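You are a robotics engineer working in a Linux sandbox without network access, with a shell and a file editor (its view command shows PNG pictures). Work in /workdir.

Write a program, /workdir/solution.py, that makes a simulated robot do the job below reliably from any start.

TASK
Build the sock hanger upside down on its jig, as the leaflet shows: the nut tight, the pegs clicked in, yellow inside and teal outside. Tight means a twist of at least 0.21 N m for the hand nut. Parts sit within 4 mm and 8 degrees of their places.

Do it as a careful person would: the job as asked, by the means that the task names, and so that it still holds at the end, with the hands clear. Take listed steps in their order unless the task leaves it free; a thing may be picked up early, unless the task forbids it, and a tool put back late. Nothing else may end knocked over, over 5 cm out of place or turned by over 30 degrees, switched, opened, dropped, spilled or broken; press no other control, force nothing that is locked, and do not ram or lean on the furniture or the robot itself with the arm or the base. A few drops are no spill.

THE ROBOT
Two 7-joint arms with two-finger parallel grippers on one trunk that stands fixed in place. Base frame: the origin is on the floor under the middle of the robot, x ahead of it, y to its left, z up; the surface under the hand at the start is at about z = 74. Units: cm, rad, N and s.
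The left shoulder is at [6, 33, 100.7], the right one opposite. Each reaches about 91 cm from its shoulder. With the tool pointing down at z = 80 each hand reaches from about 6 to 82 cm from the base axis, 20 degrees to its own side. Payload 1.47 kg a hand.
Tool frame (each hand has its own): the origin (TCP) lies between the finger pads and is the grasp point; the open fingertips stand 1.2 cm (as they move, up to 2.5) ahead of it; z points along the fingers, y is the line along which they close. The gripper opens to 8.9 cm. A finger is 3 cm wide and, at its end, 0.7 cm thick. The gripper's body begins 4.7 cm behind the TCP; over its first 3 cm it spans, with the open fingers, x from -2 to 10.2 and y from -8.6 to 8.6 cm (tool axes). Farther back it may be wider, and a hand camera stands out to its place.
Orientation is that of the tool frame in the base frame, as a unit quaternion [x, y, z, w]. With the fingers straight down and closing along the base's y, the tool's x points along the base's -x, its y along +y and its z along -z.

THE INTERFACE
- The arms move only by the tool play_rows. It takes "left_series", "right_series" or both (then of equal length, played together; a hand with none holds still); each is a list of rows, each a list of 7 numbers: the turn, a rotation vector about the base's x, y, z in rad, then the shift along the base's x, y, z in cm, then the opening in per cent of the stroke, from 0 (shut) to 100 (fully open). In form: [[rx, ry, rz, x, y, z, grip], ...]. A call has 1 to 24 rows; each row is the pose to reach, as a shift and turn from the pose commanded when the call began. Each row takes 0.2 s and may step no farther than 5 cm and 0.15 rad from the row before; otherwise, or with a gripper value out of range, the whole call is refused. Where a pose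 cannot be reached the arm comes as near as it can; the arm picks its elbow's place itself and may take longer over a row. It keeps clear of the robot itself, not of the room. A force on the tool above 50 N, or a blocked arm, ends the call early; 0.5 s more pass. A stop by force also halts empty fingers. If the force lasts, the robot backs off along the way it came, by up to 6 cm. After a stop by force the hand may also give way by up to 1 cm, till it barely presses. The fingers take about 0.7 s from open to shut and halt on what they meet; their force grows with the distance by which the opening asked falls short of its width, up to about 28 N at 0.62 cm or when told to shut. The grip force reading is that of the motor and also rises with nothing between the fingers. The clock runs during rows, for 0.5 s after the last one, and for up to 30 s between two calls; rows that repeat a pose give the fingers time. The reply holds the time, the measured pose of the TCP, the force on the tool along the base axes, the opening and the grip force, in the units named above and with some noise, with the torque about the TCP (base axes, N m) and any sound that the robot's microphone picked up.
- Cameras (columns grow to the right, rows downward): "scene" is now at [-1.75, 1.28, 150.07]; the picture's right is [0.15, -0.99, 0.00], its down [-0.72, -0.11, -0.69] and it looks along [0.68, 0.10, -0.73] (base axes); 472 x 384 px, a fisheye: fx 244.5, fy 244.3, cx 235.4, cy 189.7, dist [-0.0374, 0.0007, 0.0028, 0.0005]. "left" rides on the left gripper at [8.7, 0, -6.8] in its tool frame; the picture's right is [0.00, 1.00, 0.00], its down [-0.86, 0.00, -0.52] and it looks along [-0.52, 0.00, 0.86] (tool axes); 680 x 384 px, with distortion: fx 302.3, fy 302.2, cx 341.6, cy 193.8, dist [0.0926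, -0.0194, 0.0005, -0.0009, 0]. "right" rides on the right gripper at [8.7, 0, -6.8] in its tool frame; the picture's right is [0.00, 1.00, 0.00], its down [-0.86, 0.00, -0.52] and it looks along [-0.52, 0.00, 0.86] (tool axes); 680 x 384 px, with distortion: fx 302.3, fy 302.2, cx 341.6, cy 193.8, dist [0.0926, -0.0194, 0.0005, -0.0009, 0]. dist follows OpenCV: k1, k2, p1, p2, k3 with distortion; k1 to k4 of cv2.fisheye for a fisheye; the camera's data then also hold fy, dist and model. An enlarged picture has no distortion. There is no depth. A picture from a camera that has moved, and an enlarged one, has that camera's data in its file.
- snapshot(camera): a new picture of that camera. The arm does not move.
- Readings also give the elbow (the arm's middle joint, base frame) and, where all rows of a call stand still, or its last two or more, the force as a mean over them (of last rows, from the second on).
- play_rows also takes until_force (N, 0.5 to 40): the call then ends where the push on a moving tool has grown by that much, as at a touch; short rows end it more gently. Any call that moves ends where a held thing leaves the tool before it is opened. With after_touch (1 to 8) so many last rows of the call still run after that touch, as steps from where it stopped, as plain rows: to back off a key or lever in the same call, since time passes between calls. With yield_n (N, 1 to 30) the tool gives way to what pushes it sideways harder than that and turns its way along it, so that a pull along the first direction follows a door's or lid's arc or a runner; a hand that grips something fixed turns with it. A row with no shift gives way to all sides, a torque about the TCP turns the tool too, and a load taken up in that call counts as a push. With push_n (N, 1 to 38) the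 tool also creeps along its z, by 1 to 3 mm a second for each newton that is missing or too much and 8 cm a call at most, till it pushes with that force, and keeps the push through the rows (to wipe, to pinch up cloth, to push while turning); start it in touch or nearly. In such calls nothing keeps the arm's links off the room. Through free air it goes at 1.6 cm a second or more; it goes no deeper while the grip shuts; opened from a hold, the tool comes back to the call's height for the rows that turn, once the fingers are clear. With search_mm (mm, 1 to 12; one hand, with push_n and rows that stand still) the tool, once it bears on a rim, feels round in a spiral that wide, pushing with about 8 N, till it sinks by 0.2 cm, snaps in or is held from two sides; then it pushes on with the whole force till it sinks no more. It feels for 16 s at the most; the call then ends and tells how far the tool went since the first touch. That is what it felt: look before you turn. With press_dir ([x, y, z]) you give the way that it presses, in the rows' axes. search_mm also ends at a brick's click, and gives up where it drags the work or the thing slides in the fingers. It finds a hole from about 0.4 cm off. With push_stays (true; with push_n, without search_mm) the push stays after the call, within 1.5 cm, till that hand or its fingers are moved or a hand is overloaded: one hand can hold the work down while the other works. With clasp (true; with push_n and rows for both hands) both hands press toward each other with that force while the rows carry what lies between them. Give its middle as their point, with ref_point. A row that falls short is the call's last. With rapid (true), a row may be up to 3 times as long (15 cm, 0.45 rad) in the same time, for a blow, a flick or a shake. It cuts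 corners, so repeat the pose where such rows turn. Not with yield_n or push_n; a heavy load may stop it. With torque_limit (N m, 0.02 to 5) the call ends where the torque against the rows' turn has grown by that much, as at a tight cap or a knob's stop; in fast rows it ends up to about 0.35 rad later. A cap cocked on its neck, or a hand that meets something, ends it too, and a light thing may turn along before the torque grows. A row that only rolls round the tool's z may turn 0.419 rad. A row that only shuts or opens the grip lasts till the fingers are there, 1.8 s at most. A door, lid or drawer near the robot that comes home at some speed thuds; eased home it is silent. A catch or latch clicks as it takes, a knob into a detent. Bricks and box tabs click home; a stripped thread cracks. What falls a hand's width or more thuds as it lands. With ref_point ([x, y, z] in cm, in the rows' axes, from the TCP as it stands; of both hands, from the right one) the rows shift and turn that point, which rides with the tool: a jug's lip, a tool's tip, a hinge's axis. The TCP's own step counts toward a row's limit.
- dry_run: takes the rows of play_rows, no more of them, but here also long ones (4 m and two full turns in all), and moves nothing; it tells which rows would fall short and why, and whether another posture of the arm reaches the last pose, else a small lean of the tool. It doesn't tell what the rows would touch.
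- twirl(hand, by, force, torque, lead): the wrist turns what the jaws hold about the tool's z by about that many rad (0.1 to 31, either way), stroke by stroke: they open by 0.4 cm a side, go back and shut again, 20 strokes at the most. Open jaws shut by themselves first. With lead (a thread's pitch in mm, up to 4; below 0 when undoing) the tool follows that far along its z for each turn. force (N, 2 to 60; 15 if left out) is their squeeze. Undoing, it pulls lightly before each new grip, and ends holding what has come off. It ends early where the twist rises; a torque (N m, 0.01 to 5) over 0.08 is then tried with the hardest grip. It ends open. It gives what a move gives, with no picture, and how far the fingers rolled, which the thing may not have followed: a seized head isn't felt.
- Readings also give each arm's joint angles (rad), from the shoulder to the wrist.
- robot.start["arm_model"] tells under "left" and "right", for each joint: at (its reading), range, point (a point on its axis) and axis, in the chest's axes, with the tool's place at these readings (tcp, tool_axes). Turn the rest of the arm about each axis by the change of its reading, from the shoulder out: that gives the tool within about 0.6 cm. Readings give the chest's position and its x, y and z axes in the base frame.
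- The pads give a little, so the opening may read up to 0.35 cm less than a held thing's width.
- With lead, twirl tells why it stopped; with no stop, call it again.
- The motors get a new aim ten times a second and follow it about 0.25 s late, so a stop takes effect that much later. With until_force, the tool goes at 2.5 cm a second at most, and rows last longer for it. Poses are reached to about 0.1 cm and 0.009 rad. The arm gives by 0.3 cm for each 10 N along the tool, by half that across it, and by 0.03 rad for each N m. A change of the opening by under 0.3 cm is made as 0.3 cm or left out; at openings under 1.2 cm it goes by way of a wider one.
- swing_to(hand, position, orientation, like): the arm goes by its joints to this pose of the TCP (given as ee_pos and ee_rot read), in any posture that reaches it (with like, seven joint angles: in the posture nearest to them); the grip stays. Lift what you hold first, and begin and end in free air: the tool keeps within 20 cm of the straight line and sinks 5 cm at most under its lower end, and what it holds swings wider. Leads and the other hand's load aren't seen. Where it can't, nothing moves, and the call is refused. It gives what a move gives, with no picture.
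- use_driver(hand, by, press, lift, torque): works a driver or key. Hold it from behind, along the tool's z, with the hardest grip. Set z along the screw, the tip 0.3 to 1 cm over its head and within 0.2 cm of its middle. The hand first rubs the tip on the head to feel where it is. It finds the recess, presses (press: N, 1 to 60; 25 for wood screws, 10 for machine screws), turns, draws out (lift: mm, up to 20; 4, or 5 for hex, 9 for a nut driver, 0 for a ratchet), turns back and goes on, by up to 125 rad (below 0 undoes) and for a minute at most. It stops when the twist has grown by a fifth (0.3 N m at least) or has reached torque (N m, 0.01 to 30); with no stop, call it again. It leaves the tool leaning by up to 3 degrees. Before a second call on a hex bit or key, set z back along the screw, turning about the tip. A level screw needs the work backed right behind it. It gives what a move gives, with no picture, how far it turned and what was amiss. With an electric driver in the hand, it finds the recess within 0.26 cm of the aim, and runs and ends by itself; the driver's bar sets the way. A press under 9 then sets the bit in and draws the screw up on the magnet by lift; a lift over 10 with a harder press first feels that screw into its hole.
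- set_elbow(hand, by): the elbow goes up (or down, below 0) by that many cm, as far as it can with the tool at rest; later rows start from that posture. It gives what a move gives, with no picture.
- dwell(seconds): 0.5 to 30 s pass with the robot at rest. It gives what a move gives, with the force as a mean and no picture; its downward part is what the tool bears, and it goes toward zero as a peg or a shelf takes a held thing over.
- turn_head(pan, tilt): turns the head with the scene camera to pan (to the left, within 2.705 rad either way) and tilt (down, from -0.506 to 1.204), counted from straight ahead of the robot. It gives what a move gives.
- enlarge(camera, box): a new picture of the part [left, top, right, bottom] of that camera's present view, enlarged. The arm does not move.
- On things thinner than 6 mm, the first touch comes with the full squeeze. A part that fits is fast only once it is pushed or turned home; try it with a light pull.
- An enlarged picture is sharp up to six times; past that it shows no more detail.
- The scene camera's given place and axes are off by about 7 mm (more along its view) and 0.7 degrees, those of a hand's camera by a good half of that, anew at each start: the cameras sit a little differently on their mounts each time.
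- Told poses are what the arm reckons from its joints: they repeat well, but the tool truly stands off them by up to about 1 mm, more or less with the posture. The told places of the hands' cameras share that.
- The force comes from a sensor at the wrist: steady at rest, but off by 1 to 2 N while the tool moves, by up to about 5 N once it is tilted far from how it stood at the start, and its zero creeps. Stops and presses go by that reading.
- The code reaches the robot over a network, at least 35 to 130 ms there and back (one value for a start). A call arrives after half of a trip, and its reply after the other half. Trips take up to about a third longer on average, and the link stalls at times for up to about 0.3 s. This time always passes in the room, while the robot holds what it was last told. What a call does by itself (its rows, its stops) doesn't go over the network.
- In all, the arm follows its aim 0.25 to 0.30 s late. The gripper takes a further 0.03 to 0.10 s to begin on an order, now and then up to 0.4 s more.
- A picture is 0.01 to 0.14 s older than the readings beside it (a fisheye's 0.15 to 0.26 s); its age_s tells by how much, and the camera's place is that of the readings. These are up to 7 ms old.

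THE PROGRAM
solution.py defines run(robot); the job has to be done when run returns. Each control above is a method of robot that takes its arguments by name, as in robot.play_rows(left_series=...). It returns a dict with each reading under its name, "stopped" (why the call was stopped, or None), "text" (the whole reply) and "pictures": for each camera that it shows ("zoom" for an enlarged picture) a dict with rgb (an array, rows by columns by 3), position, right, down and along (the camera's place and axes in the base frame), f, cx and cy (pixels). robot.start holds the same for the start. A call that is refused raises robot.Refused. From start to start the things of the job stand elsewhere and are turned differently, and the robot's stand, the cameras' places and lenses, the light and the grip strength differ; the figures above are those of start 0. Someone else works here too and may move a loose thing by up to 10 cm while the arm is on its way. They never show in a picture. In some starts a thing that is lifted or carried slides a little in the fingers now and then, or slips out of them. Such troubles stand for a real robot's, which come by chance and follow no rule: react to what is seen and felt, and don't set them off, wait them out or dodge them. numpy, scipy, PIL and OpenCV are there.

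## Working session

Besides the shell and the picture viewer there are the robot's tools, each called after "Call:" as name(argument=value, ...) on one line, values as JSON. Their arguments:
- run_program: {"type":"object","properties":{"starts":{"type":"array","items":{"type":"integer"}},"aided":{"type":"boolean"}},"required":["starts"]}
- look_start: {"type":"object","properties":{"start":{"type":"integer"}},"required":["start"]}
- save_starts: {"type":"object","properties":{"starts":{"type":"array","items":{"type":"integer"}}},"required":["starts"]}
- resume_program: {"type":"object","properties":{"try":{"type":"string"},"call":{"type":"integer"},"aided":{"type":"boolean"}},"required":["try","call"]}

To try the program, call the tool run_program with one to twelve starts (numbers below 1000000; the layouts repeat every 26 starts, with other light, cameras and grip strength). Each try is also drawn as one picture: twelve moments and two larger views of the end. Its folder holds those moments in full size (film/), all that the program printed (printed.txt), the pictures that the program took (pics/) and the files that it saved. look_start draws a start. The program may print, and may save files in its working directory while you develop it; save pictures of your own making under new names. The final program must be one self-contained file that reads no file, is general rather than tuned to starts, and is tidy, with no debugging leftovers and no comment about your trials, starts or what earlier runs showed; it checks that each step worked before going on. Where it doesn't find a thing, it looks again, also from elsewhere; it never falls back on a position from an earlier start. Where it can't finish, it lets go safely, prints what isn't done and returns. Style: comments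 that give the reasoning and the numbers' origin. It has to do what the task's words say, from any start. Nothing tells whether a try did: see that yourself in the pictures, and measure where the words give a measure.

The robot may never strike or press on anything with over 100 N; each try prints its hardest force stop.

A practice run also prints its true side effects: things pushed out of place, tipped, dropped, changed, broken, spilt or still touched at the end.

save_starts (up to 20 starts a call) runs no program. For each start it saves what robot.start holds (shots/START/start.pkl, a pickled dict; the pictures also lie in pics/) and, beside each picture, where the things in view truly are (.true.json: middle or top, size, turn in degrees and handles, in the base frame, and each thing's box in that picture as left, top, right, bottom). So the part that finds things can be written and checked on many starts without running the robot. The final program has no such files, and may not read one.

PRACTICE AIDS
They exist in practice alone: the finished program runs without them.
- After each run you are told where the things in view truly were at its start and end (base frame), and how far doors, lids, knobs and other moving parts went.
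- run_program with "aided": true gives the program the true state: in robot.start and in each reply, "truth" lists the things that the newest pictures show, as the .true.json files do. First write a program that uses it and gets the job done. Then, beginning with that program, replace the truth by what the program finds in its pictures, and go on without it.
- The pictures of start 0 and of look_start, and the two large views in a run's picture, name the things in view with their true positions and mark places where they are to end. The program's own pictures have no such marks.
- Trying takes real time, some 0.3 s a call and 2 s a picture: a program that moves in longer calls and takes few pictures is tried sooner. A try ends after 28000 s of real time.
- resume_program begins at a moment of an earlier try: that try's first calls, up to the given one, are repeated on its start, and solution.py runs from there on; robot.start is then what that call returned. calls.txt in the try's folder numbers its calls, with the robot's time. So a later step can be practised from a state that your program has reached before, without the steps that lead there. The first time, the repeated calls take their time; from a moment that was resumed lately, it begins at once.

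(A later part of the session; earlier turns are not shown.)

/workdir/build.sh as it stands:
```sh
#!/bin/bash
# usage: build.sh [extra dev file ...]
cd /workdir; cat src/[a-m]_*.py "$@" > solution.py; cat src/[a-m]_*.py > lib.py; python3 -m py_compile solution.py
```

```bash
cd /workdir && cat src/g_bench.py src/h_plan.py
```

```text
# ---------------------------------------------------------------- what stands where
BAR_SEATS = [turn(z=k * np.pi / 3) @ shift(PIN_CIRCLE, 0, BAR_HEIGHT) for k in range(6)]
NEEDED = {BAR: 6, DISC: 1, NUT: 1, PEGS['yellow']: 6, PEGS['teal']: 6}          # in the leaflet's order


class Bench:
    """Everything on the table, as it was last seen."""

    def __init__(self, centre, leaflet):
        self.jig, self.hub, self.leaflet = shift(*centre), shift(*centre), leaflet
        self.rack, self.slots = None, rack_slots()
        self.rack_lost = True
        self.loose = []
        self.traces = []                             # places to look at first for what is missing, the last one first
        self.filled = {kind: set() for kind in NEEDED}
        self.swing = np.zeros(6)                     # each bar's turn about its pin; the ribs leave it 4 degrees either way

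    def seat(self, kind, k):
        if kind in (DISC, NUT):
            return self.hub @ shift(z=BAR_HEIGHT + DISC_HEIGHT + NUT_HEIGHT * (kind is NUT))
        bar = self.hub @ BAR_SEATS[k] @ turn(z=self.swing[k])
        return bar if kind is BAR else bar @ shift(SOCKET[kind.tint], 0, -PEG_PLUG)

    def fitted(self, *kinds):
        return [Part(kind, self.seat(kind, k)) for kind in kinds or NEEDED for k in sorted(self.filled[kind])]

    def racked(self):
        return [Part(PEGS[tint], self.rack @ slot) for slot, tint in self.slots] if self.rack is not None else []

    def supply(self, kind):
        return [part for part in self.loose + ([] if self.rack_lost else self.racked()) if part.kind is kind]

    def lacking(self, kind):
        return NEEDED[kind] - len(self.filled[kind])

    def take(self, part):
        self.loose = [other for other in self.loose if other is not part]
        if self.rack is not None:
            self.slots = [(slot, tint) for slot, tint in self.slots if distance(self.rack @ slot, part.pose) > 1e-6]

    def lay(self, part):
        """Notes a part that has been put down; a peg that stands is in the rack."""
        if part.kind in PEGS.values() and part.upright:
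            self.slots.append((inverse(self.rack) @ part.pose, part.kind.tint))
        else:
            self.loose.append(part)

    def legs(self):
        return [Box(self.jig, (-JIG_LEG[0], y - JIG_LEG[2], TABLE - JIG_TOP), (JIG_LEG[0], y + JIG_LEG[2], -JIG_THICK))
                for y in (-JIG_LEG[1], JIG_LEG[1])]

    def furniture(self):
        """The jig's plate and legs, the hub with its pins and its stud, the leaflet and the rack's board."""
        centre = self.jig[:3, 3]
        solids = [Drum(centre, JIG_RADIUS, JIG_TOP - JIG_THICK, JIG_TOP - 0.15), Drum(centre, RIB_END, JIG_TOP, JIG_TOP + PIN_HEIGHT),
                  Drum(centre, NUT_BORE, JIG_TOP, JIG_TOP + STUD_HEIGHT), Easel(self.leaflet), *self.legs()]
        if self.rack is not None:
            solids.append(Box(self.rack, BOARD.low, BOARD.high))
        return solids

    def solids(self, but=None):
        parts = [part for part in self.loose + self.racked() + self.fitted() if but is None or distance(part.pose, but.pose) > 1e-6]
        return self.furniture() + [solid for part in parts for solid in part.solids()]

    # ---- what hides what
    def hanger_pieces(self, *kinds):
        return [piece for part in self.fitted(*kinds) for piece in part.pieces()]

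    def table_view(self, view):
        """The picture without what the jig, the hanger and the leaflet hide of the table."""
        half = LEAFLET_WIDTH / 2 + 0.7
        leaflet = np.vstack([grid([-0.7, LEAFLET_DEPTH], [-half, half], [0]), grid([LEAFLET_SETBACK - 0.7, LEAFLET_DEPTH], [-half, half], [LEAFLET_HEIGHT])])
        legs = [carry(leg.pose, grid(*zip(-leg.half, leg.half))) for leg in self.legs()]
        return view.behind([carry(self.jig, barrel(JIG_RADIUS, -JIG_THICK, 0, 48)), carry(self.leaflet, leaflet), *legs, *self.hanger_pieces()])

    def plate_view(self, view):
        """The picture without what the hub and the hanger hide of the jig's plate."""
        return view.behind([carry(self.hub, barrel(HUB_RADIUS + 0.2, 0, PIN_HEIGHT)), carry(self.hub, barrel(0.7, 0, STUD_HEIGHT)), *self.hanger_pieces()])

    # ---- keeping track
    def scan(self, view):
        """Checks the known loose parts that this picture should show, forgets those that have gone, and adds new ones."""
        levels = [level for level in (TABLE, JIG_TOP) if view.eye[2] > level + 4]
        if JIG_TOP in levels:
            self.notice_spin(view)
        table = self.table_view(view)
        self.scan_rack(table)
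        table, plate = table.behind([piece for part in self.racked() for piece in part.pieces()]), self.plate_view(view)
        # A fallen peg is told by its colour alone, and may lie across the hanger.
        over = view.behind(self.hanger_pieces(*PEGS.values()))

        def seen(kind, level):
            return table if level < JIG_TOP else over if kind in PEGS.values() else plate

        for part in list(self.loose):
            there = seen(part.kind, part.middle[2])
            close = np.linalg.norm(part.middle - view.eye) < max(part.range, 40) and view.eye[2] > part.middle[2] + 3.5
            if close and there.shows(carry(part.pose, part.kind.face)).mean() > 0.5:
                self.loose.remove(part)
                again = None if part.kind in PEGS.values() else settle(there, part.kind, part.pose, 0.7)
                self.loose += [again] if again else []
        for kind in NEEDED:
            fallen = not self.rack_lost and len(self.supply(kind)) < self.lacking(kind)
            for level in levels if (fallen if kind in PEGS.values() else self.lacking(kind)) else ():
                there = seen(kind, level).behind([piece for part in self.loose if part.kind is kind for piece in part.pieces()])
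                for part in spot(there, kind, level):
                    self.add(self.bed(there, part))

    def bed(self, view, part):
        """A part is sighted as if on the bare table or plate; this lifts it, along the line of sight, onto what it lies on."""
        if clearance(carry(part.pose, part.kind.spine), self.solids(but=part)).min() > 0.25 or part.kind in (DISC, NUT):
            return part
        middle, spine = part.middle, carry(part.pose, part.kind.spine)
        rise, tilt = grid(np.arange(0, 3.5, 0.15), sorted(np.linspace(-0.45, 0.45, 13), key=abs)).T
        poses = (shifts(middle + rise[:, None] * (view.eye - middle) / (view.eye - middle)[2])
                 @ turns(tilt[:, None] * unit(np.cross(UP, spine[-1] - spine[0]))) @ shift(*-middle) @ part.pose)
        clear = clearance(carry(poses, part.kind.spine), self.solids(but=part)).min(-1) > 0.45
        return clear.any() and settle(view, part.kind, poses[clear.argmax()], 0.7) or part

    def add(self, part):
        """Takes up a new sighting if a part can lie there; where there are too many, the oldest sighting is stale."""
        away = np.linalg.norm((part.middle - self.jig[:3, 3])[:2])
        if away > (JIG_RADIUS if part.middle[2] > JIG_TOP else 62) or clearance(part.middle[None], self.furniture())[0] < 0.2:
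            return
        self.loose = [other for other in self.loose if np.linalg.norm(other.middle - part.middle) > 1.5] + [part]
        if len(self.supply(part.kind)) > self.lacking(part.kind):
            self.loose.remove(next(other for other in self.loose if other.kind is part.kind))

    def scan_rack(self, view):
        """Follows the rack, looks for it anew if it is not where it was, and strikes off pegs that have left it."""
        if not self.slots:
            return
        if self.rack is not None and np.linalg.norm(self.rack[:3, 3] - view.eye) < 45 and view.shows(carry(self.rack, 4 * spokes(12))).mean() > 0.5:
            self.rack_lost = not self.fit_rack(view)
            if self.rack_lost:
                self.traces.append(self.rack[:3, 3])
            for part in () if self.rack_lost else self.racked():
                if plainly_missing(view, part.kind, part.pose):
                    self.take(part)
                    self.traces.append(part.middle)
        if self.rack_lost:
            rack, share = spot_rack(view, self.slots)
            if share > 0.8:
                self.rack, self.rack_lost = rack, False
                self.fit_rack(view)
            elif share > 0.2:
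                self.traces.append(rack[:3, 3])

    def fit_rack(self, view):
        """Tells whether the rack is about where it was, by its pegs or its board, and if so takes in where exactly."""
        pegs = [(slot, PEGS[tint]) for slot, tint in self.slots if view.shows(carry(self.rack @ slot, PEGS[tint].face)).mean() > 0.7]

        def edges(view, pose):
            return [kind.outline(view, pose @ slot).moved(slot) for slot, kind in pegs]

        rack, _ = fit([view], edges, self.rack, [0.5, 0.5, 0, 0, 0, 0.04], (0.6, 0.25, 0.12))
        if sum(looks_like(view, kind, rack @ slot) for slot, kind in pegs) > 0.7 * len(pegs):
            self.rack = rack
            return True
        board = view.behind([piece for part in self.racked() for piece in part.pieces()])
        return fit([board], BOARD.edges, self.rack, [0.1, 0.1, 0, 0, 0, 0.01], (0.4, 0.25))[1][0] > 0.6

    def notice_spin(self, view):
        """The hub spins at a touch. Each point that is shown votes for the heading that puts a bar on a white strip."""
        bars = [inverse(self.hub) @ self.seat(BAR, k) for k in self.filled[BAR]]
        if not bars:
            return
        view, angles = view.behind(self.hanger_pieces(DISC, NUT, *PEGS.values())), np.linspace(-0.5, 0.5, 101)
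        along = np.r_[np.arange(0.8, 5, 0.5), np.arange(6.8, 11, 0.5)]                    # not on the hole and the rings
        tracks = np.array([carry(self.hub @ turns(angles[:, None] * UP), np.vstack([carry(bar, grid(along, [y], [z])) for bar in bars]))
                           for y, z in ((0, 0), (-1.6, -0.7), (1.6, -0.7))])
        white = view.read(whiteness(view), tracks)
        votes = ((np.clip(white[0] - white[1:].max(0), 0, 0.25) * 8 - 1) * view.shows(tracks).all(0)).sum(1)
        votes = gaussian_filter1d(votes, 3, mode='nearest')
        if votes.max() > max(votes[50], 0) + 8:
            self.hub = self.hub @ turn(z=angles[votes.argmax()])

    def confirm(self, view, kind, k):
        """Tells whether the picture settles that the part is on its seat or is not; if it is not, the seat counts as free."""
        pose = self.seat(kind, k)
        if plainly_missing(view, kind, pose):
            self.filled[kind].remove(k)
            self.traces.append(pose[:3, 3])
        return k not in self.filled[kind] or looks_like(view, kind, pose)

    def follow_hub(self, view):
        """Measures the hub anew, by its rim and by the bars on it: it spins at a touch, and has a millimetre of play.

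        The disc hides the ribs, so the hub's heading is taken to be the one that most bars agree on.
        Gives how much too high the hub seemed to be.
        """
        self.notice_spin(view)
        bars = {k: inverse(self.hub) @ self.seat(BAR, k) for k in self.filled[BAR]}
        rim_view, bar_view = view.behind(self.hanger_pieces()), view.behind(self.hanger_pieces(DISC, NUT, *PEGS.values()))

        def bar_edges(view, pose):
            found = [BAR.outline(view, pose), *RINGS.values()]
            return [edge.only(bar_view.shows(carry(pose, edge.points)) & (edge.points[:, 0] > 2.5)) for edge in found]

        def edges(view, pose):
            return [edge.moved(bar) for bar in bars.values() for edge in bar_edges(view, pose @ bar)] + rims(rim_view, pose)

        hub, _ = fit([view], edges, self.jig @ turn(z=heading(self.hub)), [0.2, 0.2, 0.12, 0, 0, 0.05 if bars else 0], (0.5, 0.2, 0.12))
        for k, bar in bars.items():
            if (bar_edges(view, hub @ bar)[0].points[:, 0] > 6).sum() >= 8:
                pose, shares = fit([view], bar_edges, hub @ bar, [0, 0, 0, 0, 0, 0.04], (0.7, 0.25, 0.12))
                self.swing[k] += heading(inverse(hub @ bar) @ pose) * (shares[0] > 0.6)
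        common = np.median(self.swing[list(bars)]) if bars else 0.0
        self.swing[list(bars)] -= common
        # A turn of the hub moves a bar's outer half a third more than the same turn about its pin.
        self.hub = shift(z=JIG_TOP - hub[2, 3]) @ hub @ turn(z=0.75 * common)
        return hub[2, 3] - JIG_TOP




# ---------------------------------------------------------------- how to take a part and where to put it
APPROACH = 4.5                                       # from here the camera has the whole part between the open fingers
HOVER = {BAR: 3.2, DISC: 5.0, NUT: 3.6, **dict.fromkeys(PEGS.values(), 3.2)}

# Plain grasps come before awkward ones; at last those are tried whose lean and swing lie between the usual steps.
TIERS = [(2.0, 0, 0), (4.0, 0, 0), (6.0, 0, 0)] + [(np.inf, *between) for between in grid([0, -0.05, 0.05], [0, -0.05, 0.05])]

Grasp = namedtuple('Grasp', 'tool held width opening cost')       # held is the part's pose in the tool frame
Target = namedtuple('Target', 'seat pose cost')                   # seat is None for a place to rest and take it anew
Plan = namedtuple('Plan', 'hand part grasp way_out target')


def grasps(part, dearest, more_lean=0.0, more_swing=0.0):
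    """The ways to take a part with the fingers closing level, up to a cost, as a Grasp of arrays.

    A leaning tool holds with the lower corner of its fingertips. Beside the jig's rim or at the end of the arm's reach
    a part is held off the pads' middle (by side), or taken askew (by swing), so that the closing fingers turn it square.
    """
    kind, found = part.kind, []
    leans, swings = 0.15 * np.arange(-7, 8), 0.15 * (np.zeros(1) if kind in (DISC, NUT) else np.arange(-6, 7))
    ways = grid(leans + more_lean, (0, np.pi), swings + more_swing, (1.7, 1.0), [0] if kind is BAR else np.arange(-3, 4) * 0.42)
    costs = abs(ways) @ [1.5, 0, 4, 0, 1.5] + 2 * (ways[:, 2] != 0) + 1.2 * (1.7 - ways[:, 3])
    floor = carry(part.pose, kind.corners)[:, 2].min()
    for point, axis, width, bite, cost in kind.pinches:
        point, across = carry(part.pose, [point])[0], part.pose[:3, :3] @ axis
        if abs(across[2]) > 0.35:
            continue
        down = unit(across * across[2] - UP)
        frame = np.eye(4)
        frame[:3, :3] = np.column_stack([np.cross(across, down), across, down])
        # Where the pinched point lies on the 3 cm wide pad: off its middle, and in from its tip.
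        bite, sine, cosine = min(bite, point[2] - floor - 0.28), np.sin(ways[:, 0]), np.cos(ways[:, 0])
        off = np.sign(sine) * np.maximum(np.minimum(3 * abs(sine), 1.0), 1.5 - (bite - 0.1 * cosine) / (abs(sine) + 1e-6)) + ways[:, 4]
        depth = (bite - 1.5 * abs(sine) + off * sine) / cosine
        fits = (abs(off) < 1.3) & (depth > 0.08) & (cost + costs < dearest)
        if not fits.any():
            continue
        lean, flip, swing, spare, _ = ways[fits].T
        square = frame @ turns(flip[:, None] * UP) @ turns(lean[:, None] * Y) @ shifts(
            np.column_stack([off[fits], 0 * lean, depth[fits] - tip_ahead(width)]))
        found.append(Grasp(shift(*point) @ turns(swing[:, None] * UP) @ square, inverse(shift(*point) @ square) @ part.pose,
                           np.full(len(lean), width), width / np.cos(swing) + 2.4 * abs(np.tan(swing)) + spare, cost + costs[fits]))
    return Grasp(*map(np.concatenate, zip(*found))) if found else None


def seats(bench, kind, shoulder):
    """The free seats. Round parts go on at any spin, and pegs best with their levers along the bar, as in the leaflet.

    Those far from the shoulder are filled first, while there is still a choice among the parts.
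    """
    targets = []
    for k in range(NEEDED[kind]):
        for spin in ([0] if kind is BAR else np.arange(12) * np.pi / 6) if k not in bench.filled[kind] else ():
            pose = bench.seat(kind, k) @ turn(z=spin)
            far = max(0, np.linalg.norm((carry(pose, [kind.middle])[0] - shoulder)[:2]) - 64)
            targets.append(Target(k, pose, 5.0 * (kind in PEGS.values() and abs(np.sin(spin)) > 0.1) - 0.2 * far))
    return targets


def free_places(bench, kind, poses, cost, gap):
    """Targets at those poses that the part can come down on with this gap to everything but what it is to rest on."""
    solids, rises = bench.solids(), np.arange(gap + 1, 9)[:, None, None] * UP
    return [Target(None, pose, cost) for pose in poses if clearance(carry(pose, kind.skin) + rises, solids).min() > gap]


def rests(bench, kind):
    """The rack's empty holes for a peg; for the other parts, places on the jig's plate between the bars, which both hands reach."""
    if kind in PEGS.values():
        holes = [hole for hole, _ in rack_slots() if all(distance(hole, taken) > 1 for taken, _ in bench.slots)]
        return free_places(bench, kind, [bench.rack @ hole @ turn(z=spin) for hole in holes for spin in np.arange(12) * np.pi / 6], 6.0, 1.0)
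    poses = []
    for angle in heading(bench.hub) + (np.arange(6) + 0.5) * np.pi / 3:
        point = carry(bench.jig @ turn(z=angle), [(12.3 if kind is BAR else 11.3, 0, 0)])[0]
        if all(np.linalg.norm(part.middle - point) > 5 for part in bench.loose):
            poses += [kind.resting(point, turn(z=angle + spin), JIG_TOP) for spin in np.arange(0, 2 * np.pi, np.pi if kind is BAR else np.pi / 3)]
    return [Target(None, pose, 6.0) for pose in poses]


def clearings(bench, kind, pose):
    """Free places on the table on both sides of the jig, for a part to lie there on the side that is undermost in this pose."""
    lie = max(kind.lies, key=lambda lie: lie[2, :3] @ pose[2, :3])
    poses = [kind.resting(bench.jig[:2, 3] + offset, turn(z=spin) @ lie, TABLE)
             for offset in grid([-8, -2, 4, 10], [-38, -32, -26, 26, 32, 38]) for spin in np.arange(8) * np.pi / 4]
    solids = bench.solids()
    return [Target(None, pose, 9.0) for pose in poses if clearance(carry(pose, kind.skin) + 4 * UP, solids).min() > 4]


def hold_cost(kind, held):
    """How ill each hold suits the part's seat."""
    tool = inverse(held)
    if kind is BAR:
        # Held far from its hole, a bar turns in the fingers when it meets the pin. The camera sees most from the hole's side.
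        tips = carry(tool, [(0, 0, tip_ahead(BAR_WIDTH))])[..., 0, 0]
        return np.where(tips > 9, np.inf, 0.8 * (tool[..., 0, 0] > 0))
    if kind is NUT:
        # The wrist turns it about the tool's axis.
        return np.where((tool[..., 2, 2] > -np.cos(0.07)) | (np.linalg.norm(held[..., :2, 3], axis=-1) > 0.4), np.inf, 0)
    return np.zeros(held.shape[:-2])


def reach_cost(slack):
    """The arm follows to within 0.1 cm of full stretch, but grows soft in the last half cm."""
    return np.where(slack > 0.12, 0.3 * np.maximum(0, 4 - slack) + 8 * np.maximum(0, 0.7 - slack), np.inf)


def put_costs(hand, kind, tools, helds, targets):
    """What it costs to bring each hold from its tool pose to each target; infinite where the arm does not reach."""
    ends = np.array([target.pose for target in targets]) @ inverse(helds)[:, None]
    slack = np.minimum(hand.slack(ends), hand.slack(shift(z=HOVER[kind] + 3) @ ends))
    costs = np.array([target.cost for target in targets]) + reach_cost(slack - 0.3) + hand.effort(tools[:, None], ends)
    costs += np.where([target.seat is not None for target in targets], hold_cost(kind, helds)[:, None], 0)
    return np.where(ends[..., 2, 2] < -0.42, costs, np.inf)


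def can_put(hand, held, width, target, solids, least=0.0):
    """Whether the hand has room to come down on the target and to open there."""
    return hand.room(shifts(np.array([0, 1.5, 3, 5, 8])[:, None] * UP) @ target.pose @ inverse(held), width + 1.2, solids).min() > least


def way_out(hand, part, grasp, solids):
    """The poses by which hand and part get to where they can rise freely, as from under the jig's rim; None if there are none."""
    if hand.room(grasp.tool @ shifts(np.linspace(-APPROACH, 0, 4)[:, None] * UP), grasp.opening, solids).min() < 0:
        return None
    load = carry(grasp.tool @ grasp.held, part.kind.skin)
    racked = part.kind in PEGS.values() and part.upright
    first = UP * (PEG_PLUG + 0.25 if racked else 0.3)
    gap = clearance(load + first, solids).min()
    if gap < 0.1 and np.linalg.norm(turn_between(grasp.tool @ grasp.held, part.pose)) > 0.01:
        return None                                  # the closing fingers would turn it against something
    backs = [-far * grasp.tool[:3, 2] for far in (3, 6, 9)]
    for aside in [UP, 2.5 * UP] + backs + [far * ray + rise * UP for far in (1.5, 3, 5, 8, 11) for rise in (1.5, 3.5) for ray in spokes(12)]:
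        offsets = first + np.vstack([line(0 * UP, aside), aside + line(UP, 8 * UP)])
        gaps, path = clearance(load + offsets[:, None], solids).min(1), shifts(offsets) @ grasp.tool
        if gaps.min() > min(gap - 0.02, 0.35) and gaps[-9:].min() > 0.6 and hand.slack(path).min() > 0:
            room = hand.room(path, grasp.width, solids)
            tight = np.flatnonzero(room[-8:] < 0.3)
            if room.min() > 0:
                return [path[0], path[-9], *path[-8:][tight[-1:]]]
    return None


def hidden_share(eyes, points, solids):
    """For each eye, the share of the points that the solids hide from it."""
    return (clearance(np.linspace(points + 0.5 * UP, eyes[..., None, :], 25)[1:], solids).min(0) < 0.1).mean(-1)


def nearest_shoulder(hands, parts):
    return min((hand.shoulder for hand in hands), key=lambda shoulder: sum(np.linalg.norm(part.middle - shoulder) for part in parts))


def plan_transfer(bench, hands, parts, targets, tier, shunned=()):
    """The cheapest way to take one of the parts to one of the targets, or None.

    Reach is weighed for all ways at once; room takes longer and is checked in the order of cost.
    Tool poses near the shunned ones have failed before.
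    """
    ways = []
    for part in parts if targets else ():
        grasp = grasps(part, *tier)
        for hand in hands if grasp else ():
            slack = np.min([hand.slack(tool) for tool in (grasp.tool, grasp.tool @ shift(z=-APPROACH), shift(z=8) @ grasp.tool)], 0)
            cost = grasp.cost + reach_cost(slack) + hand.effort(hand.pose, grasp.tool) + 0.6 * hand.parked
            for pose in shunned:
                cost = cost + 2 * np.exp(-((grasp.tool - pose)[:, :3] ** 2 * [4, 4, 4, 0.1]).sum((1, 2)))
            reached = np.flatnonzero(cost < tier[0] + 3)
            costs = cost[reached, None] + put_costs(hand, part.kind, grasp.tool[reached], grasp.held[reached], targets)
            ways += [(row.min(), hand, part, Grasp(*(field[k] for field in grasp)), row) for k, row in zip(reached, costs)]
    best, solids = (np.inf, None), {part: bench.solids(but=part) for part in parts}
    for least, hand, part, grasp, row in sorted(ways, key=lambda way: way[0]):
        if least >= best[0]:
            break
        out = way_out(hand, part, grasp, solids[part])
        if out and hidden_share((grasp.tool @ shift(z=-APPROACH) @ hand.mount)[:3, 3], carry(part.pose, part.kind.face), solids[part]) > 0.5:
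            row = row + 3                            # the last look would not show the part
        for index in np.argsort(row) if out else ():
            if row[index] < best[0] and can_put(hand, grasp.held, grasp.width, targets[index], solids[part]):
                best = row[index], Plan(hand, part, grasp, out, targets[index])
    return best[1]


def useful_rests(bench, hands, kind):
    """The resting places from which the part can go on to a seat with a plain grasp."""
    goals = seats(bench, kind, bench.jig[:3, 3])
    return [rest for rest in rests(bench, kind) if plan_transfer(bench, hands, [Part(kind, rest.pose)], goals, TIERS[0])]


def plan_next(bench, hands, parts, shunned):
    """For each tier of grasps the direct way comes before the one by a resting place; any free place is the last resort."""
    kind = parts[0].kind
    goals = seats(bench, kind, nearest_shoulder(hands, parts))
    stops = functools.lru_cache(maxsize=None)(lambda: useful_rests(bench, hands, kind))
    for tier in TIERS:
        plan = plan_transfer(bench, hands, parts, goals, tier, shunned) or plan_transfer(bench, hands, parts, stops(), tier, shunned)
        for part in parts if tier[0] == np.inf else ():
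            plan = plan or plan_transfer(bench, hands, [part], clearings(bench, kind, part.pose), tier, shunned)
        if plan:
            return plan
    return None


def plan_put(bench, hand, kind, held, targets):
    """The best target for what the hand holds as it does now, or None; the fingers' gap may be used up for that."""
    costs = put_costs(hand, kind, hand.pose[None], held[None], targets)[0] if targets else []
    solids = bench.solids()
    return next((targets[k] for k in np.argsort(costs) if np.isfinite(costs[k]) and can_put(hand, held, hand.span, targets[k], solids, -0.22)), None)


def vantage(bench, hands, points, far):
    """A hand and a tool pose from which its camera sees most of the points past the jig and the leaflet, from this far."""
    tilt, bearing, roll = grid([0.1, 0.35, 0.6, 0.85], np.arange(12) * np.pi / 6, np.arange(12) * np.pi / 6).T
    # The fingers hide the lower third of the picture, so the camera aims 0.15 rad under the points.
    cameras = (shift(*points.mean(0)) @ turns(bearing[:, None] * UP) @ turns(tilt[:, None] * Y) @ turns(roll[:, None] * UP)
               @ shift(z=far) @ turn(x=np.pi - 0.15))
    hidden = hidden_share(cameras[:, :3, 3], points, bench.furniture())
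    ways = []
    for hand in hands:
        tools = cameras @ inverse(hand.mount)
        costs = 5 * hidden + tilt + (1 + tools[:, 2, 2]) * 3 + 2 * hand.effort(hand.pose, tools) + 0.3 * hand.parked
        ways += [(cost, hand, tool) for cost, tool, slack in zip(costs, tools, hand.slack(tools)) if slack > 2 and tool[2, 2] < -0.65]
    solids = bench.solids()
    for _, hand, tool in sorted(ways, key=lambda way: way[0]):
        if hand.room(tool[None], STROKE, solids)[0] > 2.5:
            return hand, tool
    return None, None
```

```bash
cd /workdir && ./build.sh rec.py && tail -5 solution.py && cp -r src my/src_024
```

```text
    robot=Rec(robot)
    try: _run(robot)
    except Exception: print(_tb.format_exc()[-1500:])
    finally:
        _pk.dump(robot.log,open('log.pkl','wb')); _pk.dump(robot.states,open('states.pkl','wb'))
```

Call:
run_program(starts=[109,110,112,116,117,118,119,122,123,124,127,128], aided=true)

```text
start 109: the program ran to its end; ended at 30 s after 15 calls; force stops 0; side effects: none; picture: runs/025_start109/film.png
truly, at the start (base frame, cm): hanger arm middle [43.6, 34.6, 74.7], turned -100.0 degrees; hanger arm middle [89.0, 24.5, 74.7], turned 84.0 degrees; hanger arm middle [82.4, -2.6, 74.7], turned 79.0 degrees; hanger arm middle [55.0, 37.6, 74.7], turned 153.0 degrees; hanger arm middle [54.2, 28.7, 74.7], turned -174.0 degrees; hanger arm middle [65.8, 31.8, 74.7], turned 88.0 degrees; locking disc middle [76.7, -21.7, 74.8], turned -45.0 degrees; hand nut middle [69.0, -33.4, 74.7], turned 141.0 degrees; yellow swivel peg middle [48.3, -26.2, 78.3], turned -113.0 degrees; yellow swivel peg middle [46.5, -30.3, 78.3], turned -113.0 degrees; yellow swivel peg middle [44.7, -34.4, 78.3], turned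 -113.0 degrees; yellow swivel peg middle [52.1, -27.9, 78.3], turned -113.0 degrees; yellow swivel peg middle [50.3, -32.0, 78.3], turned -113.0 degrees; yellow swivel peg middle [48.5, -36.1, 78.3], turned -113.0 degrees; teal swivel peg middle [56.0, -29.5, 78.3], turned -113.0 degrees; teal swivel peg middle [54.2, -33.7, 78.3], turned -113.0 degrees
truly, at the end (base frame, cm): hanger arm middle [43.6, 34.6, 74.7], turned -100.0 degrees; hanger arm middle [89.0, 24.5, 74.7], turned 84.0 degrees; hanger arm middle [82.4, -2.6, 74.7], turned 79.0 degrees; hanger arm middle [55.0, 37.6, 74.7], turned 153.0 degrees; hanger arm middle [54.2, 28.7, 74.7], turned -174.0 degrees; hanger arm middle [65.8, 31.8, 74.7], turned 88.0 degrees; locking disc middle [76.7, -21.7, 74.8], turned -45.0 degrees; hand nut middle [69.0, -33.4, 74.7], turned 141.0 degrees; yellow swivel peg middle [48.3, -26.2, 78.3], turned -113.0 degrees; yellow swivel peg middle [52.1, -27.9, 78.3], turned -113.0 degrees; teal swivel peg middle [56.0, -29.5, 78.3], turned -113.0 degrees; teal swivel peg middle [59.8, -31.2, 78.3], turned -113.0 degrees
jig right [60.91 -0.96 81.68] [0.9 1. ]
heading 30.0 [-0.07  0.04  0.37]
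jig(hand), self.look_round(bench.jig[:2, 3] + [3, 28 * hand.sign])]
              ~~~~~~~~~~~~~~~~^^^^^^
  File "solution.py", line 1571, in measure_jig
    self.go(hand, free[0])
    ~~~~~~~^^^^^^^^^^^^^^^
  File "solution.py", line 1485, in go
    hand.travel(pose, self.bench.solids())
    ~~~~~~~~~~~^^^^^^^^^^^^^^^^^^^^^^^^^^^
  File "solution.py", line 587, in travel
    stopped = self.play(self.route(goal, solids) + [goal])
  File "solution.py", line 528, in play
    if self.call('play_rows', **{self.side + '_series': self.rows(poses[first:first + 20])}, **options)['stopped']:
       ~~~~~~~~~^^^^^^^^^^^^^^^^^^^^^^^^^^^^^^^^^^^^^^^^^^^^^^^^^^^^^^^^^^^^^^^^^^^^^^^^^^^^^^^^^^^^^^^
  File "solution.py", line 441, in call
    raise Trouble(f'the robot refused a move: {refusal}') from refusal
<run_path>.Trouble: the robot refused a move: row 1 steps farther than a row can; nothing moved

Not finished: the robot refused a move: row 1 steps farther than a row can; nothing moved. Still to be fitted: 6 x bar, 1 x disc, 1 x nut, 6 x yellow peg, 6 x teal peg

start 110: the program ran to its end; ended at 31 s after 16 calls; force stops 0; side effects: none; picture: runs/025_start110/film.png
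truly, at the start (base frame, cm): hanger arm middle [52.0, 13.6, 74.7], turned 177.0 degrees; hanger arm middle [47.6, 36.5, 74.7], turned -11.0 degrees; hanger arm middle [46.2, 23.7, 74.7], turned 70.0 degrees; hanger arm middle [36.9, 11.4, 74.7], turned -51.0 degrees; hanger arm middle [57.7, 22.8, 74.7], turned 107.0 degrees; hanger arm middle [66.1, 6.7, 74.7], turned 86.0 degrees; locking disc middle [64.0, -34.0, 74.8], turned 144.0 degrees; hand nut middle [66.0, -44.5, 74.7], turned -151.0 degrees; yellow swivel peg middle [33.8, -31.8, 78.3], turned -92.0 degrees; yellow swivel peg middle [33.7, -36.3, 78.3], turned -92.0 degrees; yellow swivel peg middle [33.5, -40.8, 78.3], turned -92.0 degrees; yellow swivel peg middle [38.0, -32.0, 78.3], turned -92.0 degrees; yellow swivel peg middle [37.9, -36.5, 78.3], turned -92.0 degrees; yellow swivel peg middle [37.7, -41.0, 78.3], turned -92.0 degrees; teal swivel peg middle [42.2, -32.1, 78.3], turned -92.0 degrees; teal swivel peg middle [42.1, -36.6, 78.3], turned -92.0 degrees
truly, at the end (base frame, cm): hanger arm middle [52.0, 13.6, 74.7], turned 177.0 degrees; hanger arm middle [47.6, 36.5, 74.7], turned -11.0 degrees; hanger arm middle [46.2, 23.7, 74.7], turned 70.0 degrees; hanger arm middle [36.9, 11.4, 74.7], turned -51.0 degrees; hanger arm middle [57.7, 22.8, 74.7], turned 107.0 degrees; hanger arm middle [66.1, 6.7, 74.7], turned 86.0 degrees; locking disc middle [64.0, -34.0, 74.8], turned 144.0 degrees; hand nut middle [66.0, -44.5, 74.7], turned -151.0 degrees; yellow swivel peg middle [33.8, -31.8, 78.3], turned -92.0 degrees; yellow swivel peg middle [33.7, -36.3, 78.3], turned -92.0 degrees; yellow swivel peg middle [33.5, -40.8, 78.3], turned -92.0 degrees; yellow swivel peg middle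 [38.0, -32.0, 78.3], turned -92.0 degrees; yellow swivel peg middle [37.9, -36.5, 78.3], turned -92.0 degrees; yellow swivel peg middle [37.7, -41.0, 78.3], turned -92.0 degrees; teal swivel peg middle [42.2, -32.1, 78.3], turned -92.0 degrees; teal swivel peg middle [42.1, -36.6, 78.3], turned -92.0 degrees
jig right [50.97 -5.98 81.64] [0.92 1.  ]
heading 29.5 [-0.01  0.18  0.83]
jig(hand), self.look_round(bench.jig[:2, 3] + [3, 28 * hand.sign])]
              ~~~~~~~~~~~~~~~~^^^^^^
  File "solution.py", line 1571, in measure_jig
    self.go(hand, free[0])
    ~~~~~~~^^^^^^^^^^^^^^^
  File "solution.py", line 1485, in go
    hand.travel(pose, self.bench.solids())
    ~~~~~~~~~~~^^^^^^^^^^^^^^^^^^^^^^^^^^^
  File "solution.py", line 587, in travel
    stopped = self.play(self.route(goal, solids) + [goal])
  File "solution.py", line 528, in play
    if self.call('play_rows', **{self.side + '_series': self.rows(poses[first:first + 20])}, **options)['stopped']:
       ~~~~~~~~~^^^^^^^^^^^^^^^^^^^^^^^^^^^^^^^^^^^^^^^^^^^^^^^^^^^^^^^^^^^^^^^^^^^^^^^^^^^^^^^^^^^^^^^
  File "solution.py", line 441, in call
    raise Trouble(f'the robot refused a move: {refusal}') from refusal
<run_path>.Trouble: the robot refused a move: row 1 steps farther than a row can; nothing moved

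Not finished: the robot refused a move: row 1 steps farther than a row can; nothing moved. Still to be fitted: 6 x bar, 1 x disc, 1 x nut, 6 x yellow peg, 6 x teal peg

start 112: the program ran to its end; ended at 25 s after 14 calls; force stops 0; side effects: none; picture: runs/025_start112/film.png
truly, at the start (base frame, cm): hanger arm middle [61.2, 14.6, 74.7], turned -109.0 degrees; hanger arm middle [74.7, 18.2, 74.7], turned 101.0 degrees; hanger arm middle [45.6, 14.5, 74.7], turned -83.0 degrees; hanger arm middle [81.3, 22.9, 74.7], turned 79.0 degrees; hanger arm middle [53.3, 34.3, 74.7], turned 109.0 degrees; hanger arm middle [69.0, 18.7, 74.7], turned 88.0 degrees; locking disc middle [82.0, -42.4, 74.8], turned -1.0 degrees; hand nut middle [61.2, -23.1, 74.7], turned 97.0 degrees; yellow swivel peg middle [54.1, -29.8, 78.3], turned -117.0 degrees; yellow swivel peg middle [52.1, -33.8, 78.3], turned -117.0 degrees; yellow swivel peg middle [50.0, -37.8, 78.3], turned -117.0 degrees; yellow swivel peg middle [57.9, -31.7, 78.3], turned -117.0 degrees; yellow swivel peg middle [55.8, -35.7, 78.3], turned -117.0 degrees; yellow swivel peg middle [53.7, -39.7, 78.3], turned -117.0 degrees; teal swivel peg middle [61.6, -33.6, 78.3], turned -117.0 degrees; teal swivel peg middle [59.5, -37.6, 78.3], turned -117.0 degrees
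truly, at the end (base frame, cm): hanger arm middle [61.2, 14.6, 74.7], turned -109.0 degrees; hanger arm middle [74.7, 18.2, 74.7], turned 101.0 degrees; hanger arm middle [45.6, 14.5, 74.7], turned -83.0 degrees; hanger arm middle [81.3, 22.9, 74.7], turned 79.0 degrees; hanger arm middle [53.3, 34.3, 74.7], turned 109.0 degrees; hanger arm middle [69.0, 18.7, 74.7], turned 88.0 degrees; locking disc middle [82.0, -42.4, 74.8], turned -1.0 degrees; hand nut middle [61.2, -23.1, 74.7], turned 97.0 degrees; yellow swivel peg middle [54.1, -29.8, 78.3], turned -117.0 degrees; yellow swivel peg middle [52.1, -33.8, 78.3], turned -117.0 degrees; yellow swivel peg middle [50.0, -37.8, 78.3], turned -117.0 degrees; yellow swivel peg middle [57.9, -31.7, 78.3], turned -117.0 degrees; yellow swivel peg middle [55.8, -35.7, 78.3], turned -117.0 degrees; yellow swivel peg middle [53.7, -39.7, 78.3], turned -117.0 degrees; teal swivel peg middle [61.6, -33.6, 78.3], turned -117.0 degrees; teal swivel peg middle [59.5, -37.6, 78.3], turned -117.0 degrees
jig right [61.15 -6.1  81.75] [0.83 0.99]
heading 32.0 [ 0.06 -0.06  0.56]
jig(hand), self.look_round(bench.jig[:2, 3] + [3, 28 * hand.sign])]
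              ~~~~~~~~~~~~~~~~^^^^^^
  File "solution.py", line 1571, in measure_jig
    self.go(hand, free[0])
    ~~~~~~~^^^^^^^^^^^^^^^
  File "solution.py", line 1485, in go
    hand.travel(pose, self.bench.solids())
    ~~~~~~~~~~~^^^^^^^^^^^^^^^^^^^^^^^^^^^
  File "solution.py", line 587, in travel
    stopped = self.play(self.route(goal, solids) + [goal])
  File "solution.py", line 528, in play
    if self.call('play_rows', **{self.side + '_series': self.rows(poses[first:first + 20])}, **options)['stopped']:
       ~~~~~~~~~^^^^^^^^^^^^^^^^^^^^^^^^^^^^^^^^^^^^^^^^^^^^^^^^^^^^^^^^^^^^^^^^^^^^^^^^^^^^^^^^^^^^^^^
  File "solution.py", line 441, in call
    raise Trouble(f'the robot refused a move: {refusal}') from refusal
<run_path>.Trouble: the robot refused a move: row 1 steps farther than a row can; nothing moved

Not finished: the robot refused a move: row 1 steps farther than a row can; nothing moved. Still to be fitted: 6 x bar, 1 x disc, 1 x nut, 6 x yellow peg, 6 x teal peg

start 116: the program ran to its end; ended at 29 s after 15 calls; force stops 0; side effects: none; picture: runs/025_start116/film.png
truly, at the start (base frame, cm): hanger arm middle [42.4, 40.9, 74.7], turned -126.0 degrees; hanger arm middle [27.0, 40.0, 74.7], turned 93.0 degrees; hanger arm middle [47.5, 16.2, 74.7], turned 6.0 degrees; hanger arm middle [32.2, 16.7, 74.7], turned -87.0 degrees; hanger arm middle [47.5, 26.7, 74.7], turned 90.0 degrees; hanger arm middle [59.3, 27.6, 74.7], turned 154.0 degrees; locking disc middle [45.5, -48.6, 74.8], turned -4.0 degrees; hand nut middle [59.8, -30.3, 74.7], turned -178.0 degrees; yellow swivel peg middle [35.8, -18.2, 78.3], turned -98.0 degrees; yellow swivel peg middle [35.2, -22.6, 78.3], turned -98.0 degrees; yellow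 swivel peg middle [34.6, -27.1, 78.3], turned -98.0 degrees; yellow swivel peg middle [39.9, -18.7, 78.3], turned -98.0 degrees; yellow swivel peg middle [39.3, -23.2, 78.3], turned -98.0 degrees; yellow swivel peg middle [38.8, -27.7, 78.3], turned -98.0 degrees; teal swivel peg middle [44.1, -19.3, 78.3], turned -98.0 degrees; teal swivel peg middle [43.5, -23.7, 78.3], turned -98.0 degrees
truly, at the end (base frame, cm): hanger arm middle [42.4, 40.9, 74.7], turned -126.0 degrees; hanger arm middle [27.0, 40.0, 74.7], turned 93.0 degrees; hanger arm middle [47.5, 16.2, 74.7], turned 6.0 degrees; hanger arm middle [32.2, 16.7, 74.7], turned -87.0 degrees; hanger arm middle [47.5, 26.7, 74.7], turned 90.0 degrees; hanger arm middle [59.3, 27.6, 74.7], turned 154.0 degrees; locking disc middle [45.5, -48.6, 74.8], turned -4.0 degrees; hand nut middle [59.8, -30.3, 74.7], turned -178.0 degrees; yellow swivel peg middle [35.8, -18.2, 78.3], turned -98.0 degrees; yellow swivel peg middle [35.2, -22.6, 78.3], turned -98.0 degrees; yellow swivel peg middle [34.6, -27.1, 78.3], turned -98.0 degrees; yellow swivel peg middle [39.3, -23.2, 78.3], turned -98.0 degrees; yellow swivel peg middle [38.8, -27.7, 78.3], turned -98.0 degrees; teal swivel peg middle [44.1, -19.3, 78.3], turned -98.0 degrees; teal swivel peg middle [43.5, -23.7, 78.3], turned -98.0 degrees; teal swivel peg middle [42.9, -28.2, 78.3], turned -98.0 degrees
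jig right [45.92 -1.08 81.67] [0.89 0.8 ]
heading 30.0 [ 0.16 -0.69  0.06]
jig(hand), self.look_round(bench.jig[:2, 3] + [3, 28 * hand.sign])]
              ~~~~~~~~~~~~~~~~^^^^^^
  File "solution.py", line 1571, in measure_jig
    self.go(hand, free[0])
    ~~~~~~~^^^^^^^^^^^^^^^
  File "solution.py", line 1485, in go
    hand.travel(pose, self.bench.solids())
    ~~~~~~~~~~~^^^^^^^^^^^^^^^^^^^^^^^^^^^
  File "solution.py", line 587, in travel
    stopped = self.play(self.route(goal, solids) + [goal])
  File "solution.py", line 528, in play
    if self.call('play_rows', **{self.side + '_series': self.rows(poses[first:first + 20])}, **options)['stopped']:
       ~~~~~~~~~^^^^^^^^^^^^^^^^^^^^^^^^^^^^^^^^^^^^^^^^^^^^^^^^^^^^^^^^^^^^^^^^^^^^^^^^^^^^^^^^^^^^^^^
  File "solution.py", line 441, in call
    raise Trouble(f'the robot refused a move: {refusal}') from refusal
<run_path>.Trouble: the robot refused a move: row 1 steps farther than a row can; nothing moved

Not finished: the robot refused a move: row 1 steps farther than a row can; nothing moved. Still to be fitted: 6 x bar, 1 x disc, 1 x nut, 6 x yellow peg, 6 x teal peg

start 117: the program ran to its end; ended at 30 s after 15 calls; force stops 0; side effects: none; picture: runs/025_start117/film.png
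truly, at the start (base frame, cm): hanger arm middle [65.7, 26.5, 74.7], turned 127.0 degrees; hanger arm middle [48.8, 17.6, 74.7], turned 172.0 degrees; hanger arm middle [45.9, 36.5, 74.7], turned 49.0 degrees; hanger arm middle [57.7, 38.2, 74.7], turned 91.0 degrees; hanger arm middle [65.5, 16.9, 74.7], turned 167.0 degrees; hanger arm middle [81.3, 6.0, 74.7], turned 105.0 degrees; locking disc middle [78.4, -27.1, 74.8], turned -159.0 degrees; hand nut middle [64.6, -38.4, 74.7], turned 136.0 degrees; yellow swivel peg middle [49.0, -17.8, 78.3], turned -118.0 degrees; yellow swivel peg middle [46.9, -21.7, 78.3], turned -118.0 degrees; yellow swivel peg middle [44.8, -25.7, 78.3], turned -118.0 degrees; yellow swivel peg middle [52.7, -19.7, 78.3], turned -118.0 degrees; yellow swivel peg middle [50.6, -23.7, 78.3], turned -118.0 degrees; yellow swivel peg middle [48.5, -27.7, 78.3], turned -118.0 degrees; teal swivel peg middle [56.4, -21.7, 78.3], turned -118.0 degrees; teal swivel peg middle [54.3, -25.7, 78.3], turned -118.0 degrees
truly, at the end (base frame, cm): hanger arm middle [65.7, 26.5, 74.7], turned 127.0 degrees; hanger arm middle [48.8, 17.6, 74.7], turned 172.0 degrees; hanger arm middle [45.9, 36.5, 74.7], turned 49.0 degrees; hanger arm middle [57.7, 38.2, 74.7], turned 91.0 degrees; hanger arm middle [65.5, 16.9, 74.7], turned 167.0 degrees; hanger arm middle [81.3, 6.0, 74.7], turned 105.0 degrees; locking disc middle [78.4, -27.1, 74.8], turned -159.0 degrees; hand nut middle [64.6, -38.4, 74.7], turned 136.0 degrees; yellow swivel peg middle [49.0, -17.8, 78.3], turned -118.0 degrees; yellow swivel peg middle [46.9, -21.7, 78.3], turned -118.0 degrees; yellow swivel peg middle [44.8, -25.7, 78.3], turned -118.0 degrees; yellow swivel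 peg middle [52.7, -19.7, 78.3], turned -118.0 degrees; yellow swivel peg middle [50.6, -23.7, 78.3], turned -118.0 degrees; yellow swivel peg middle [48.5, -27.7, 78.3], turned -118.0 degrees; teal swivel peg middle [56.4, -21.7, 78.3], turned -118.0 degrees; teal swivel peg middle [54.3, -25.7, 78.3], turned -118.0 degrees
jig right [61.02 -1.01 81.85] [0.88 0.76]
heading 30.5 [0.15 0.23 0.77]
jig(hand), self.look_round(bench.jig[:2, 3] + [3, 28 * hand.sign])]
              ~~~~~~~~~~~~~~~~^^^^^^
  File "solution.py", line 1571, in measure_jig
    self.go(hand, free[0])
    ~~~~~~~^^^^^^^^^^^^^^^
  File "solution.py", line 1485, in go
    hand.travel(pose, self.bench.solids())
    ~~~~~~~~~~~^^^^^^^^^^^^^^^^^^^^^^^^^^^
  File "solution.py", line 587, in travel
    stopped = self.play(self.route(goal, solids) + [goal])
  File "solution.py", line 528, in play
    if self.call('play_rows', **{self.side + '_series': self.rows(poses[first:first + 20])}, **options)['stopped']:
       ~~~~~~~~~^^^^^^^^^^^^^^^^^^^^^^^^^^^^^^^^^^^^^^^^^^^^^^^^^^^^^^^^^^^^^^^^^^^^^^^^^^^^^^^^^^^^^^^
  File "solution.py", line 441, in call
    raise Trouble(f'the robot refused a move: {refusal}') from refusal
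<run_path>.Trouble: the robot refused a move: row 1 steps farther than a row can; nothing moved

Not finished: the robot refused a move: row 1 steps farther than a row can; nothing moved. Still to be fitted: 6 x bar, 1 x disc, 1 x nut, 6 x yellow peg, 6 x teal peg

start 118: the program ran to its end; ended at 29 s after 15 calls; force stops 0; side effects: none; picture: runs/025_start118/film.png
truly, at the start (base frame, cm): hanger arm middle [46.8, 21.0, 74.7], turned 108.0 degrees; hanger arm middle [48.9, 5.2, 74.7], turned -124.0 degrees; hanger arm middle [56.5, 21.9, 74.7], turned 107.0 degrees; hanger arm middle [62.6, 19.1, 74.7], turned 94.0 degrees; hanger arm middle [66.8, 22.9, 74.7], turned 98.0 degrees; hanger arm middle [84.0, 16.1, 74.7], turned 47.0 degrees; locking disc middle [77.8, -27.0, 74.8], turned 101.0 degrees; hand nut middle [67.7, -27.4, 74.7], turned -58.0 degrees; yellow swivel peg middle [48.3, -34.1, 78.3], turned -103.0 degrees; yellow swivel peg middle [47.3, -38.5, 78.3], turned -103.0 degrees; yellow swivel peg middle [46.3, -42.9, 78.3], turned -103.0 degrees; yellow swivel peg middle [52.4, -35.0, 78.3], turned -103.0 degrees; yellow swivel peg middle [51.4, -39.4, 78.3], turned -103.0 degrees; yellow swivel peg middle [50.4, -43.8, 78.3], turned -103.0 degrees; teal swivel peg middle [56.5, -35.9, 78.3], turned -103.0 degrees; teal swivel peg middle [55.5, -40.3, 78.3], turned -103.0 degrees
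truly, at the end (base frame, cm): hanger arm middle [46.8, 21.0, 74.7], turned 108.0 degrees; hanger arm middle [48.9, 5.2, 74.7], turned -124.0 degrees; hanger arm middle [56.5, 21.9, 74.7], turned 107.0 degrees; hanger arm middle [62.6, 19.1, 74.7], turned 94.0 degrees; hanger arm middle [66.8, 22.9, 74.7], turned 98.0 degrees; hanger arm middle [84.0, 16.1, 74.7], turned 47.0 degrees; locking disc middle [77.8, -27.0, 74.8], turned 101.0 degrees; yellow swivel peg middle [48.3, -34.1, 78.3], turned -103.0 degrees; yellow swivel peg middle [47.3, -38.5, 78.3], turned -103.0 degrees; yellow swivel peg middle [46.3, -42.9, 78.3], turned -103.0 degrees; yellow swivel peg middle [52.4, -35.0, 78.3], turned -103.0 degrees; yellow swivel peg middle [51.4, -39.4, 78.3], turned -103.0 degrees; yellow swivel peg middle [50.4, -43.8, 78.3], turned -103.0 degrees; teal swivel peg middle [56.5, -35.9, 78.3], turned -103.0 degrees; teal swivel peg middle [55.5, -40.3, 78.3], turned -103.0 degrees; teal swivel peg middle [54.5, -44.7, 78.3], turned -103.0 degrees
jig right [ 60.9  -10.98  81.63] [0.92 1.  ]
heading 30.0 [ 0.21 -0.01 -0.93]
jig(hand), self.look_round(bench.jig[:2, 3] + [3, 28 * hand.sign])]
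              ~~~~~~~~~~~~~~~~^^^^^^
  File "solution.py", line 1571, in measure_jig
    self.go(hand, free[0])
    ~~~~~~~^^^^^^^^^^^^^^^
  File "solution.py", line 1485, in go
    hand.travel(pose, self.bench.solids())
    ~~~~~~~~~~~^^^^^^^^^^^^^^^^^^^^^^^^^^^
  File "solution.py", line 587, in travel
    stopped = self.play(self.route(goal, solids) + [goal])
  File "solution.py", line 528, in play
    if self.call('play_rows', **{self.side + '_series': self.rows(poses[first:first + 20])}, **options)['stopped']:
       ~~~~~~~~~^^^^^^^^^^^^^^^^^^^^^^^^^^^^^^^^^^^^^^^^^^^^^^^^^^^^^^^^^^^^^^^^^^^^^^^^^^^^^^^^^^^^^^^
  File "solution.py", line 441, in call
    raise Trouble(f'the robot refused a move: {refusal}') from refusal
<run_path>.Trouble: the robot refused a move: row 1 steps farther than a row can; nothing moved

Not finished: the robot refused a move: row 1 steps farther than a row can; nothing moved. Still to be fitted: 6 x bar, 1 x disc, 1 x nut, 6 x yellow peg, 6 x teal peg

start 119: the program ran to its end; ended at 23 s after 13 calls; force stops 0; side effects: none; picture: runs/025_start119/film.png
truly, at the start (base frame, cm): hanger arm middle [61.1, 28.3, 74.7], turned -27.0 degrees; hanger arm middle [63.3, -15.5, 74.7], turned -87.0 degrees; hanger arm middle [61.7, 17.4, 74.7], turned 5.0 degrees; hanger arm middle [45.2, 21.0, 74.7], turned 69.0 degrees; hanger arm middle [53.4, 5.9, 74.7], turned 159.0 degrees; hanger arm middle [35.0, 18.6, 74.7], turned -70.0 degrees; locking disc middle [61.1, -37.0, 74.8], turned 103.0 degrees; hand nut middle [70.8, -48.3, 74.7], turned 91.0 degrees; yellow swivel peg middle [35.4, -35.3, 78.3], turned -71.0 degrees; yellow swivel peg middle [36.8, -39.6, 78.3], turned -71.0 degrees; yellow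 swivel peg middle [38.3, -43.8, 78.3], turned -71.0 degrees; yellow swivel peg middle [39.3, -33.9, 78.3], turned -71.0 degrees; yellow swivel peg middle [40.8, -38.2, 78.3], turned -71.0 degrees; yellow swivel peg middle [42.3, -42.4, 78.3], turned -71.0 degrees; teal swivel peg middle [43.3, -32.6, 78.3], turned -71.0 degrees; teal swivel peg middle [44.8, -36.8, 78.3], turned -71.0 degrees
truly, at the end (base frame, cm): hanger arm middle [61.1, 28.3, 74.7], turned -27.0 degrees; hanger arm middle [63.3, -15.5, 74.7], turned -87.0 degrees; hanger arm middle [61.7, 17.4, 74.7], turned 5.0 degrees; hanger arm middle [45.2, 21.0, 74.7], turned 69.0 degrees; hanger arm middle [53.4, 5.9, 74.7], turned 159.0 degrees; hanger arm middle [35.0, 18.6, 74.7], turned -70.0 degrees; locking disc middle [61.1, -37.0, 74.8], turned 103.0 degrees; hand nut middle [70.8, -48.3, 74.7], turned 91.0 degrees; yellow swivel peg middle [35.4, -35.3, 78.3], turned -71.0 degrees; yellow swivel peg middle [36.8, -39.6, 78.3], turned -71.0 degrees; yellow swivel peg middle [38.3, -43.8, 78.3], turned -71.0 degrees; yellow swivel peg middle [39.3, -33.9, 78.3], turned -71.0 degrees; yellow swivel peg middle [40.8, -38.2, 78.3], turned -71.0 degrees; yellow swivel peg middle [42.3, -42.4, 78.3], turned -71.0 degrees; teal swivel peg middle [43.3, -32.6, 78.3], turned -71.0 degrees; teal swivel peg middle [44.8, -36.8, 78.3], turned -71.0 degrees
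jig right [ 46.08 -10.94  81.67] [0.82 1.  ]
heading 31.5 [-0.24  0.16 -0.25]
jig(hand), self.look_round(bench.jig[:2, 3] + [3, 28 * hand.sign])]
              ~~~~~~~~~~~~~~~~^^^^^^
  File "solution.py", line 1571, in measure_jig
    self.go(hand, free[0])
    ~~~~~~~^^^^^^^^^^^^^^^
  File "solution.py", line 1485, in go
    hand.travel(pose, self.bench.solids())
    ~~~~~~~~~~~^^^^^^^^^^^^^^^^^^^^^^^^^^^
  File "solution.py", line 587, in travel
    stopped = self.play(self.route(goal, solids) + [goal])
  File "solution.py", line 528, in play
    if self.call('play_rows', **{self.side + '_series': self.rows(poses[first:first + 20])}, **options)['stopped']:
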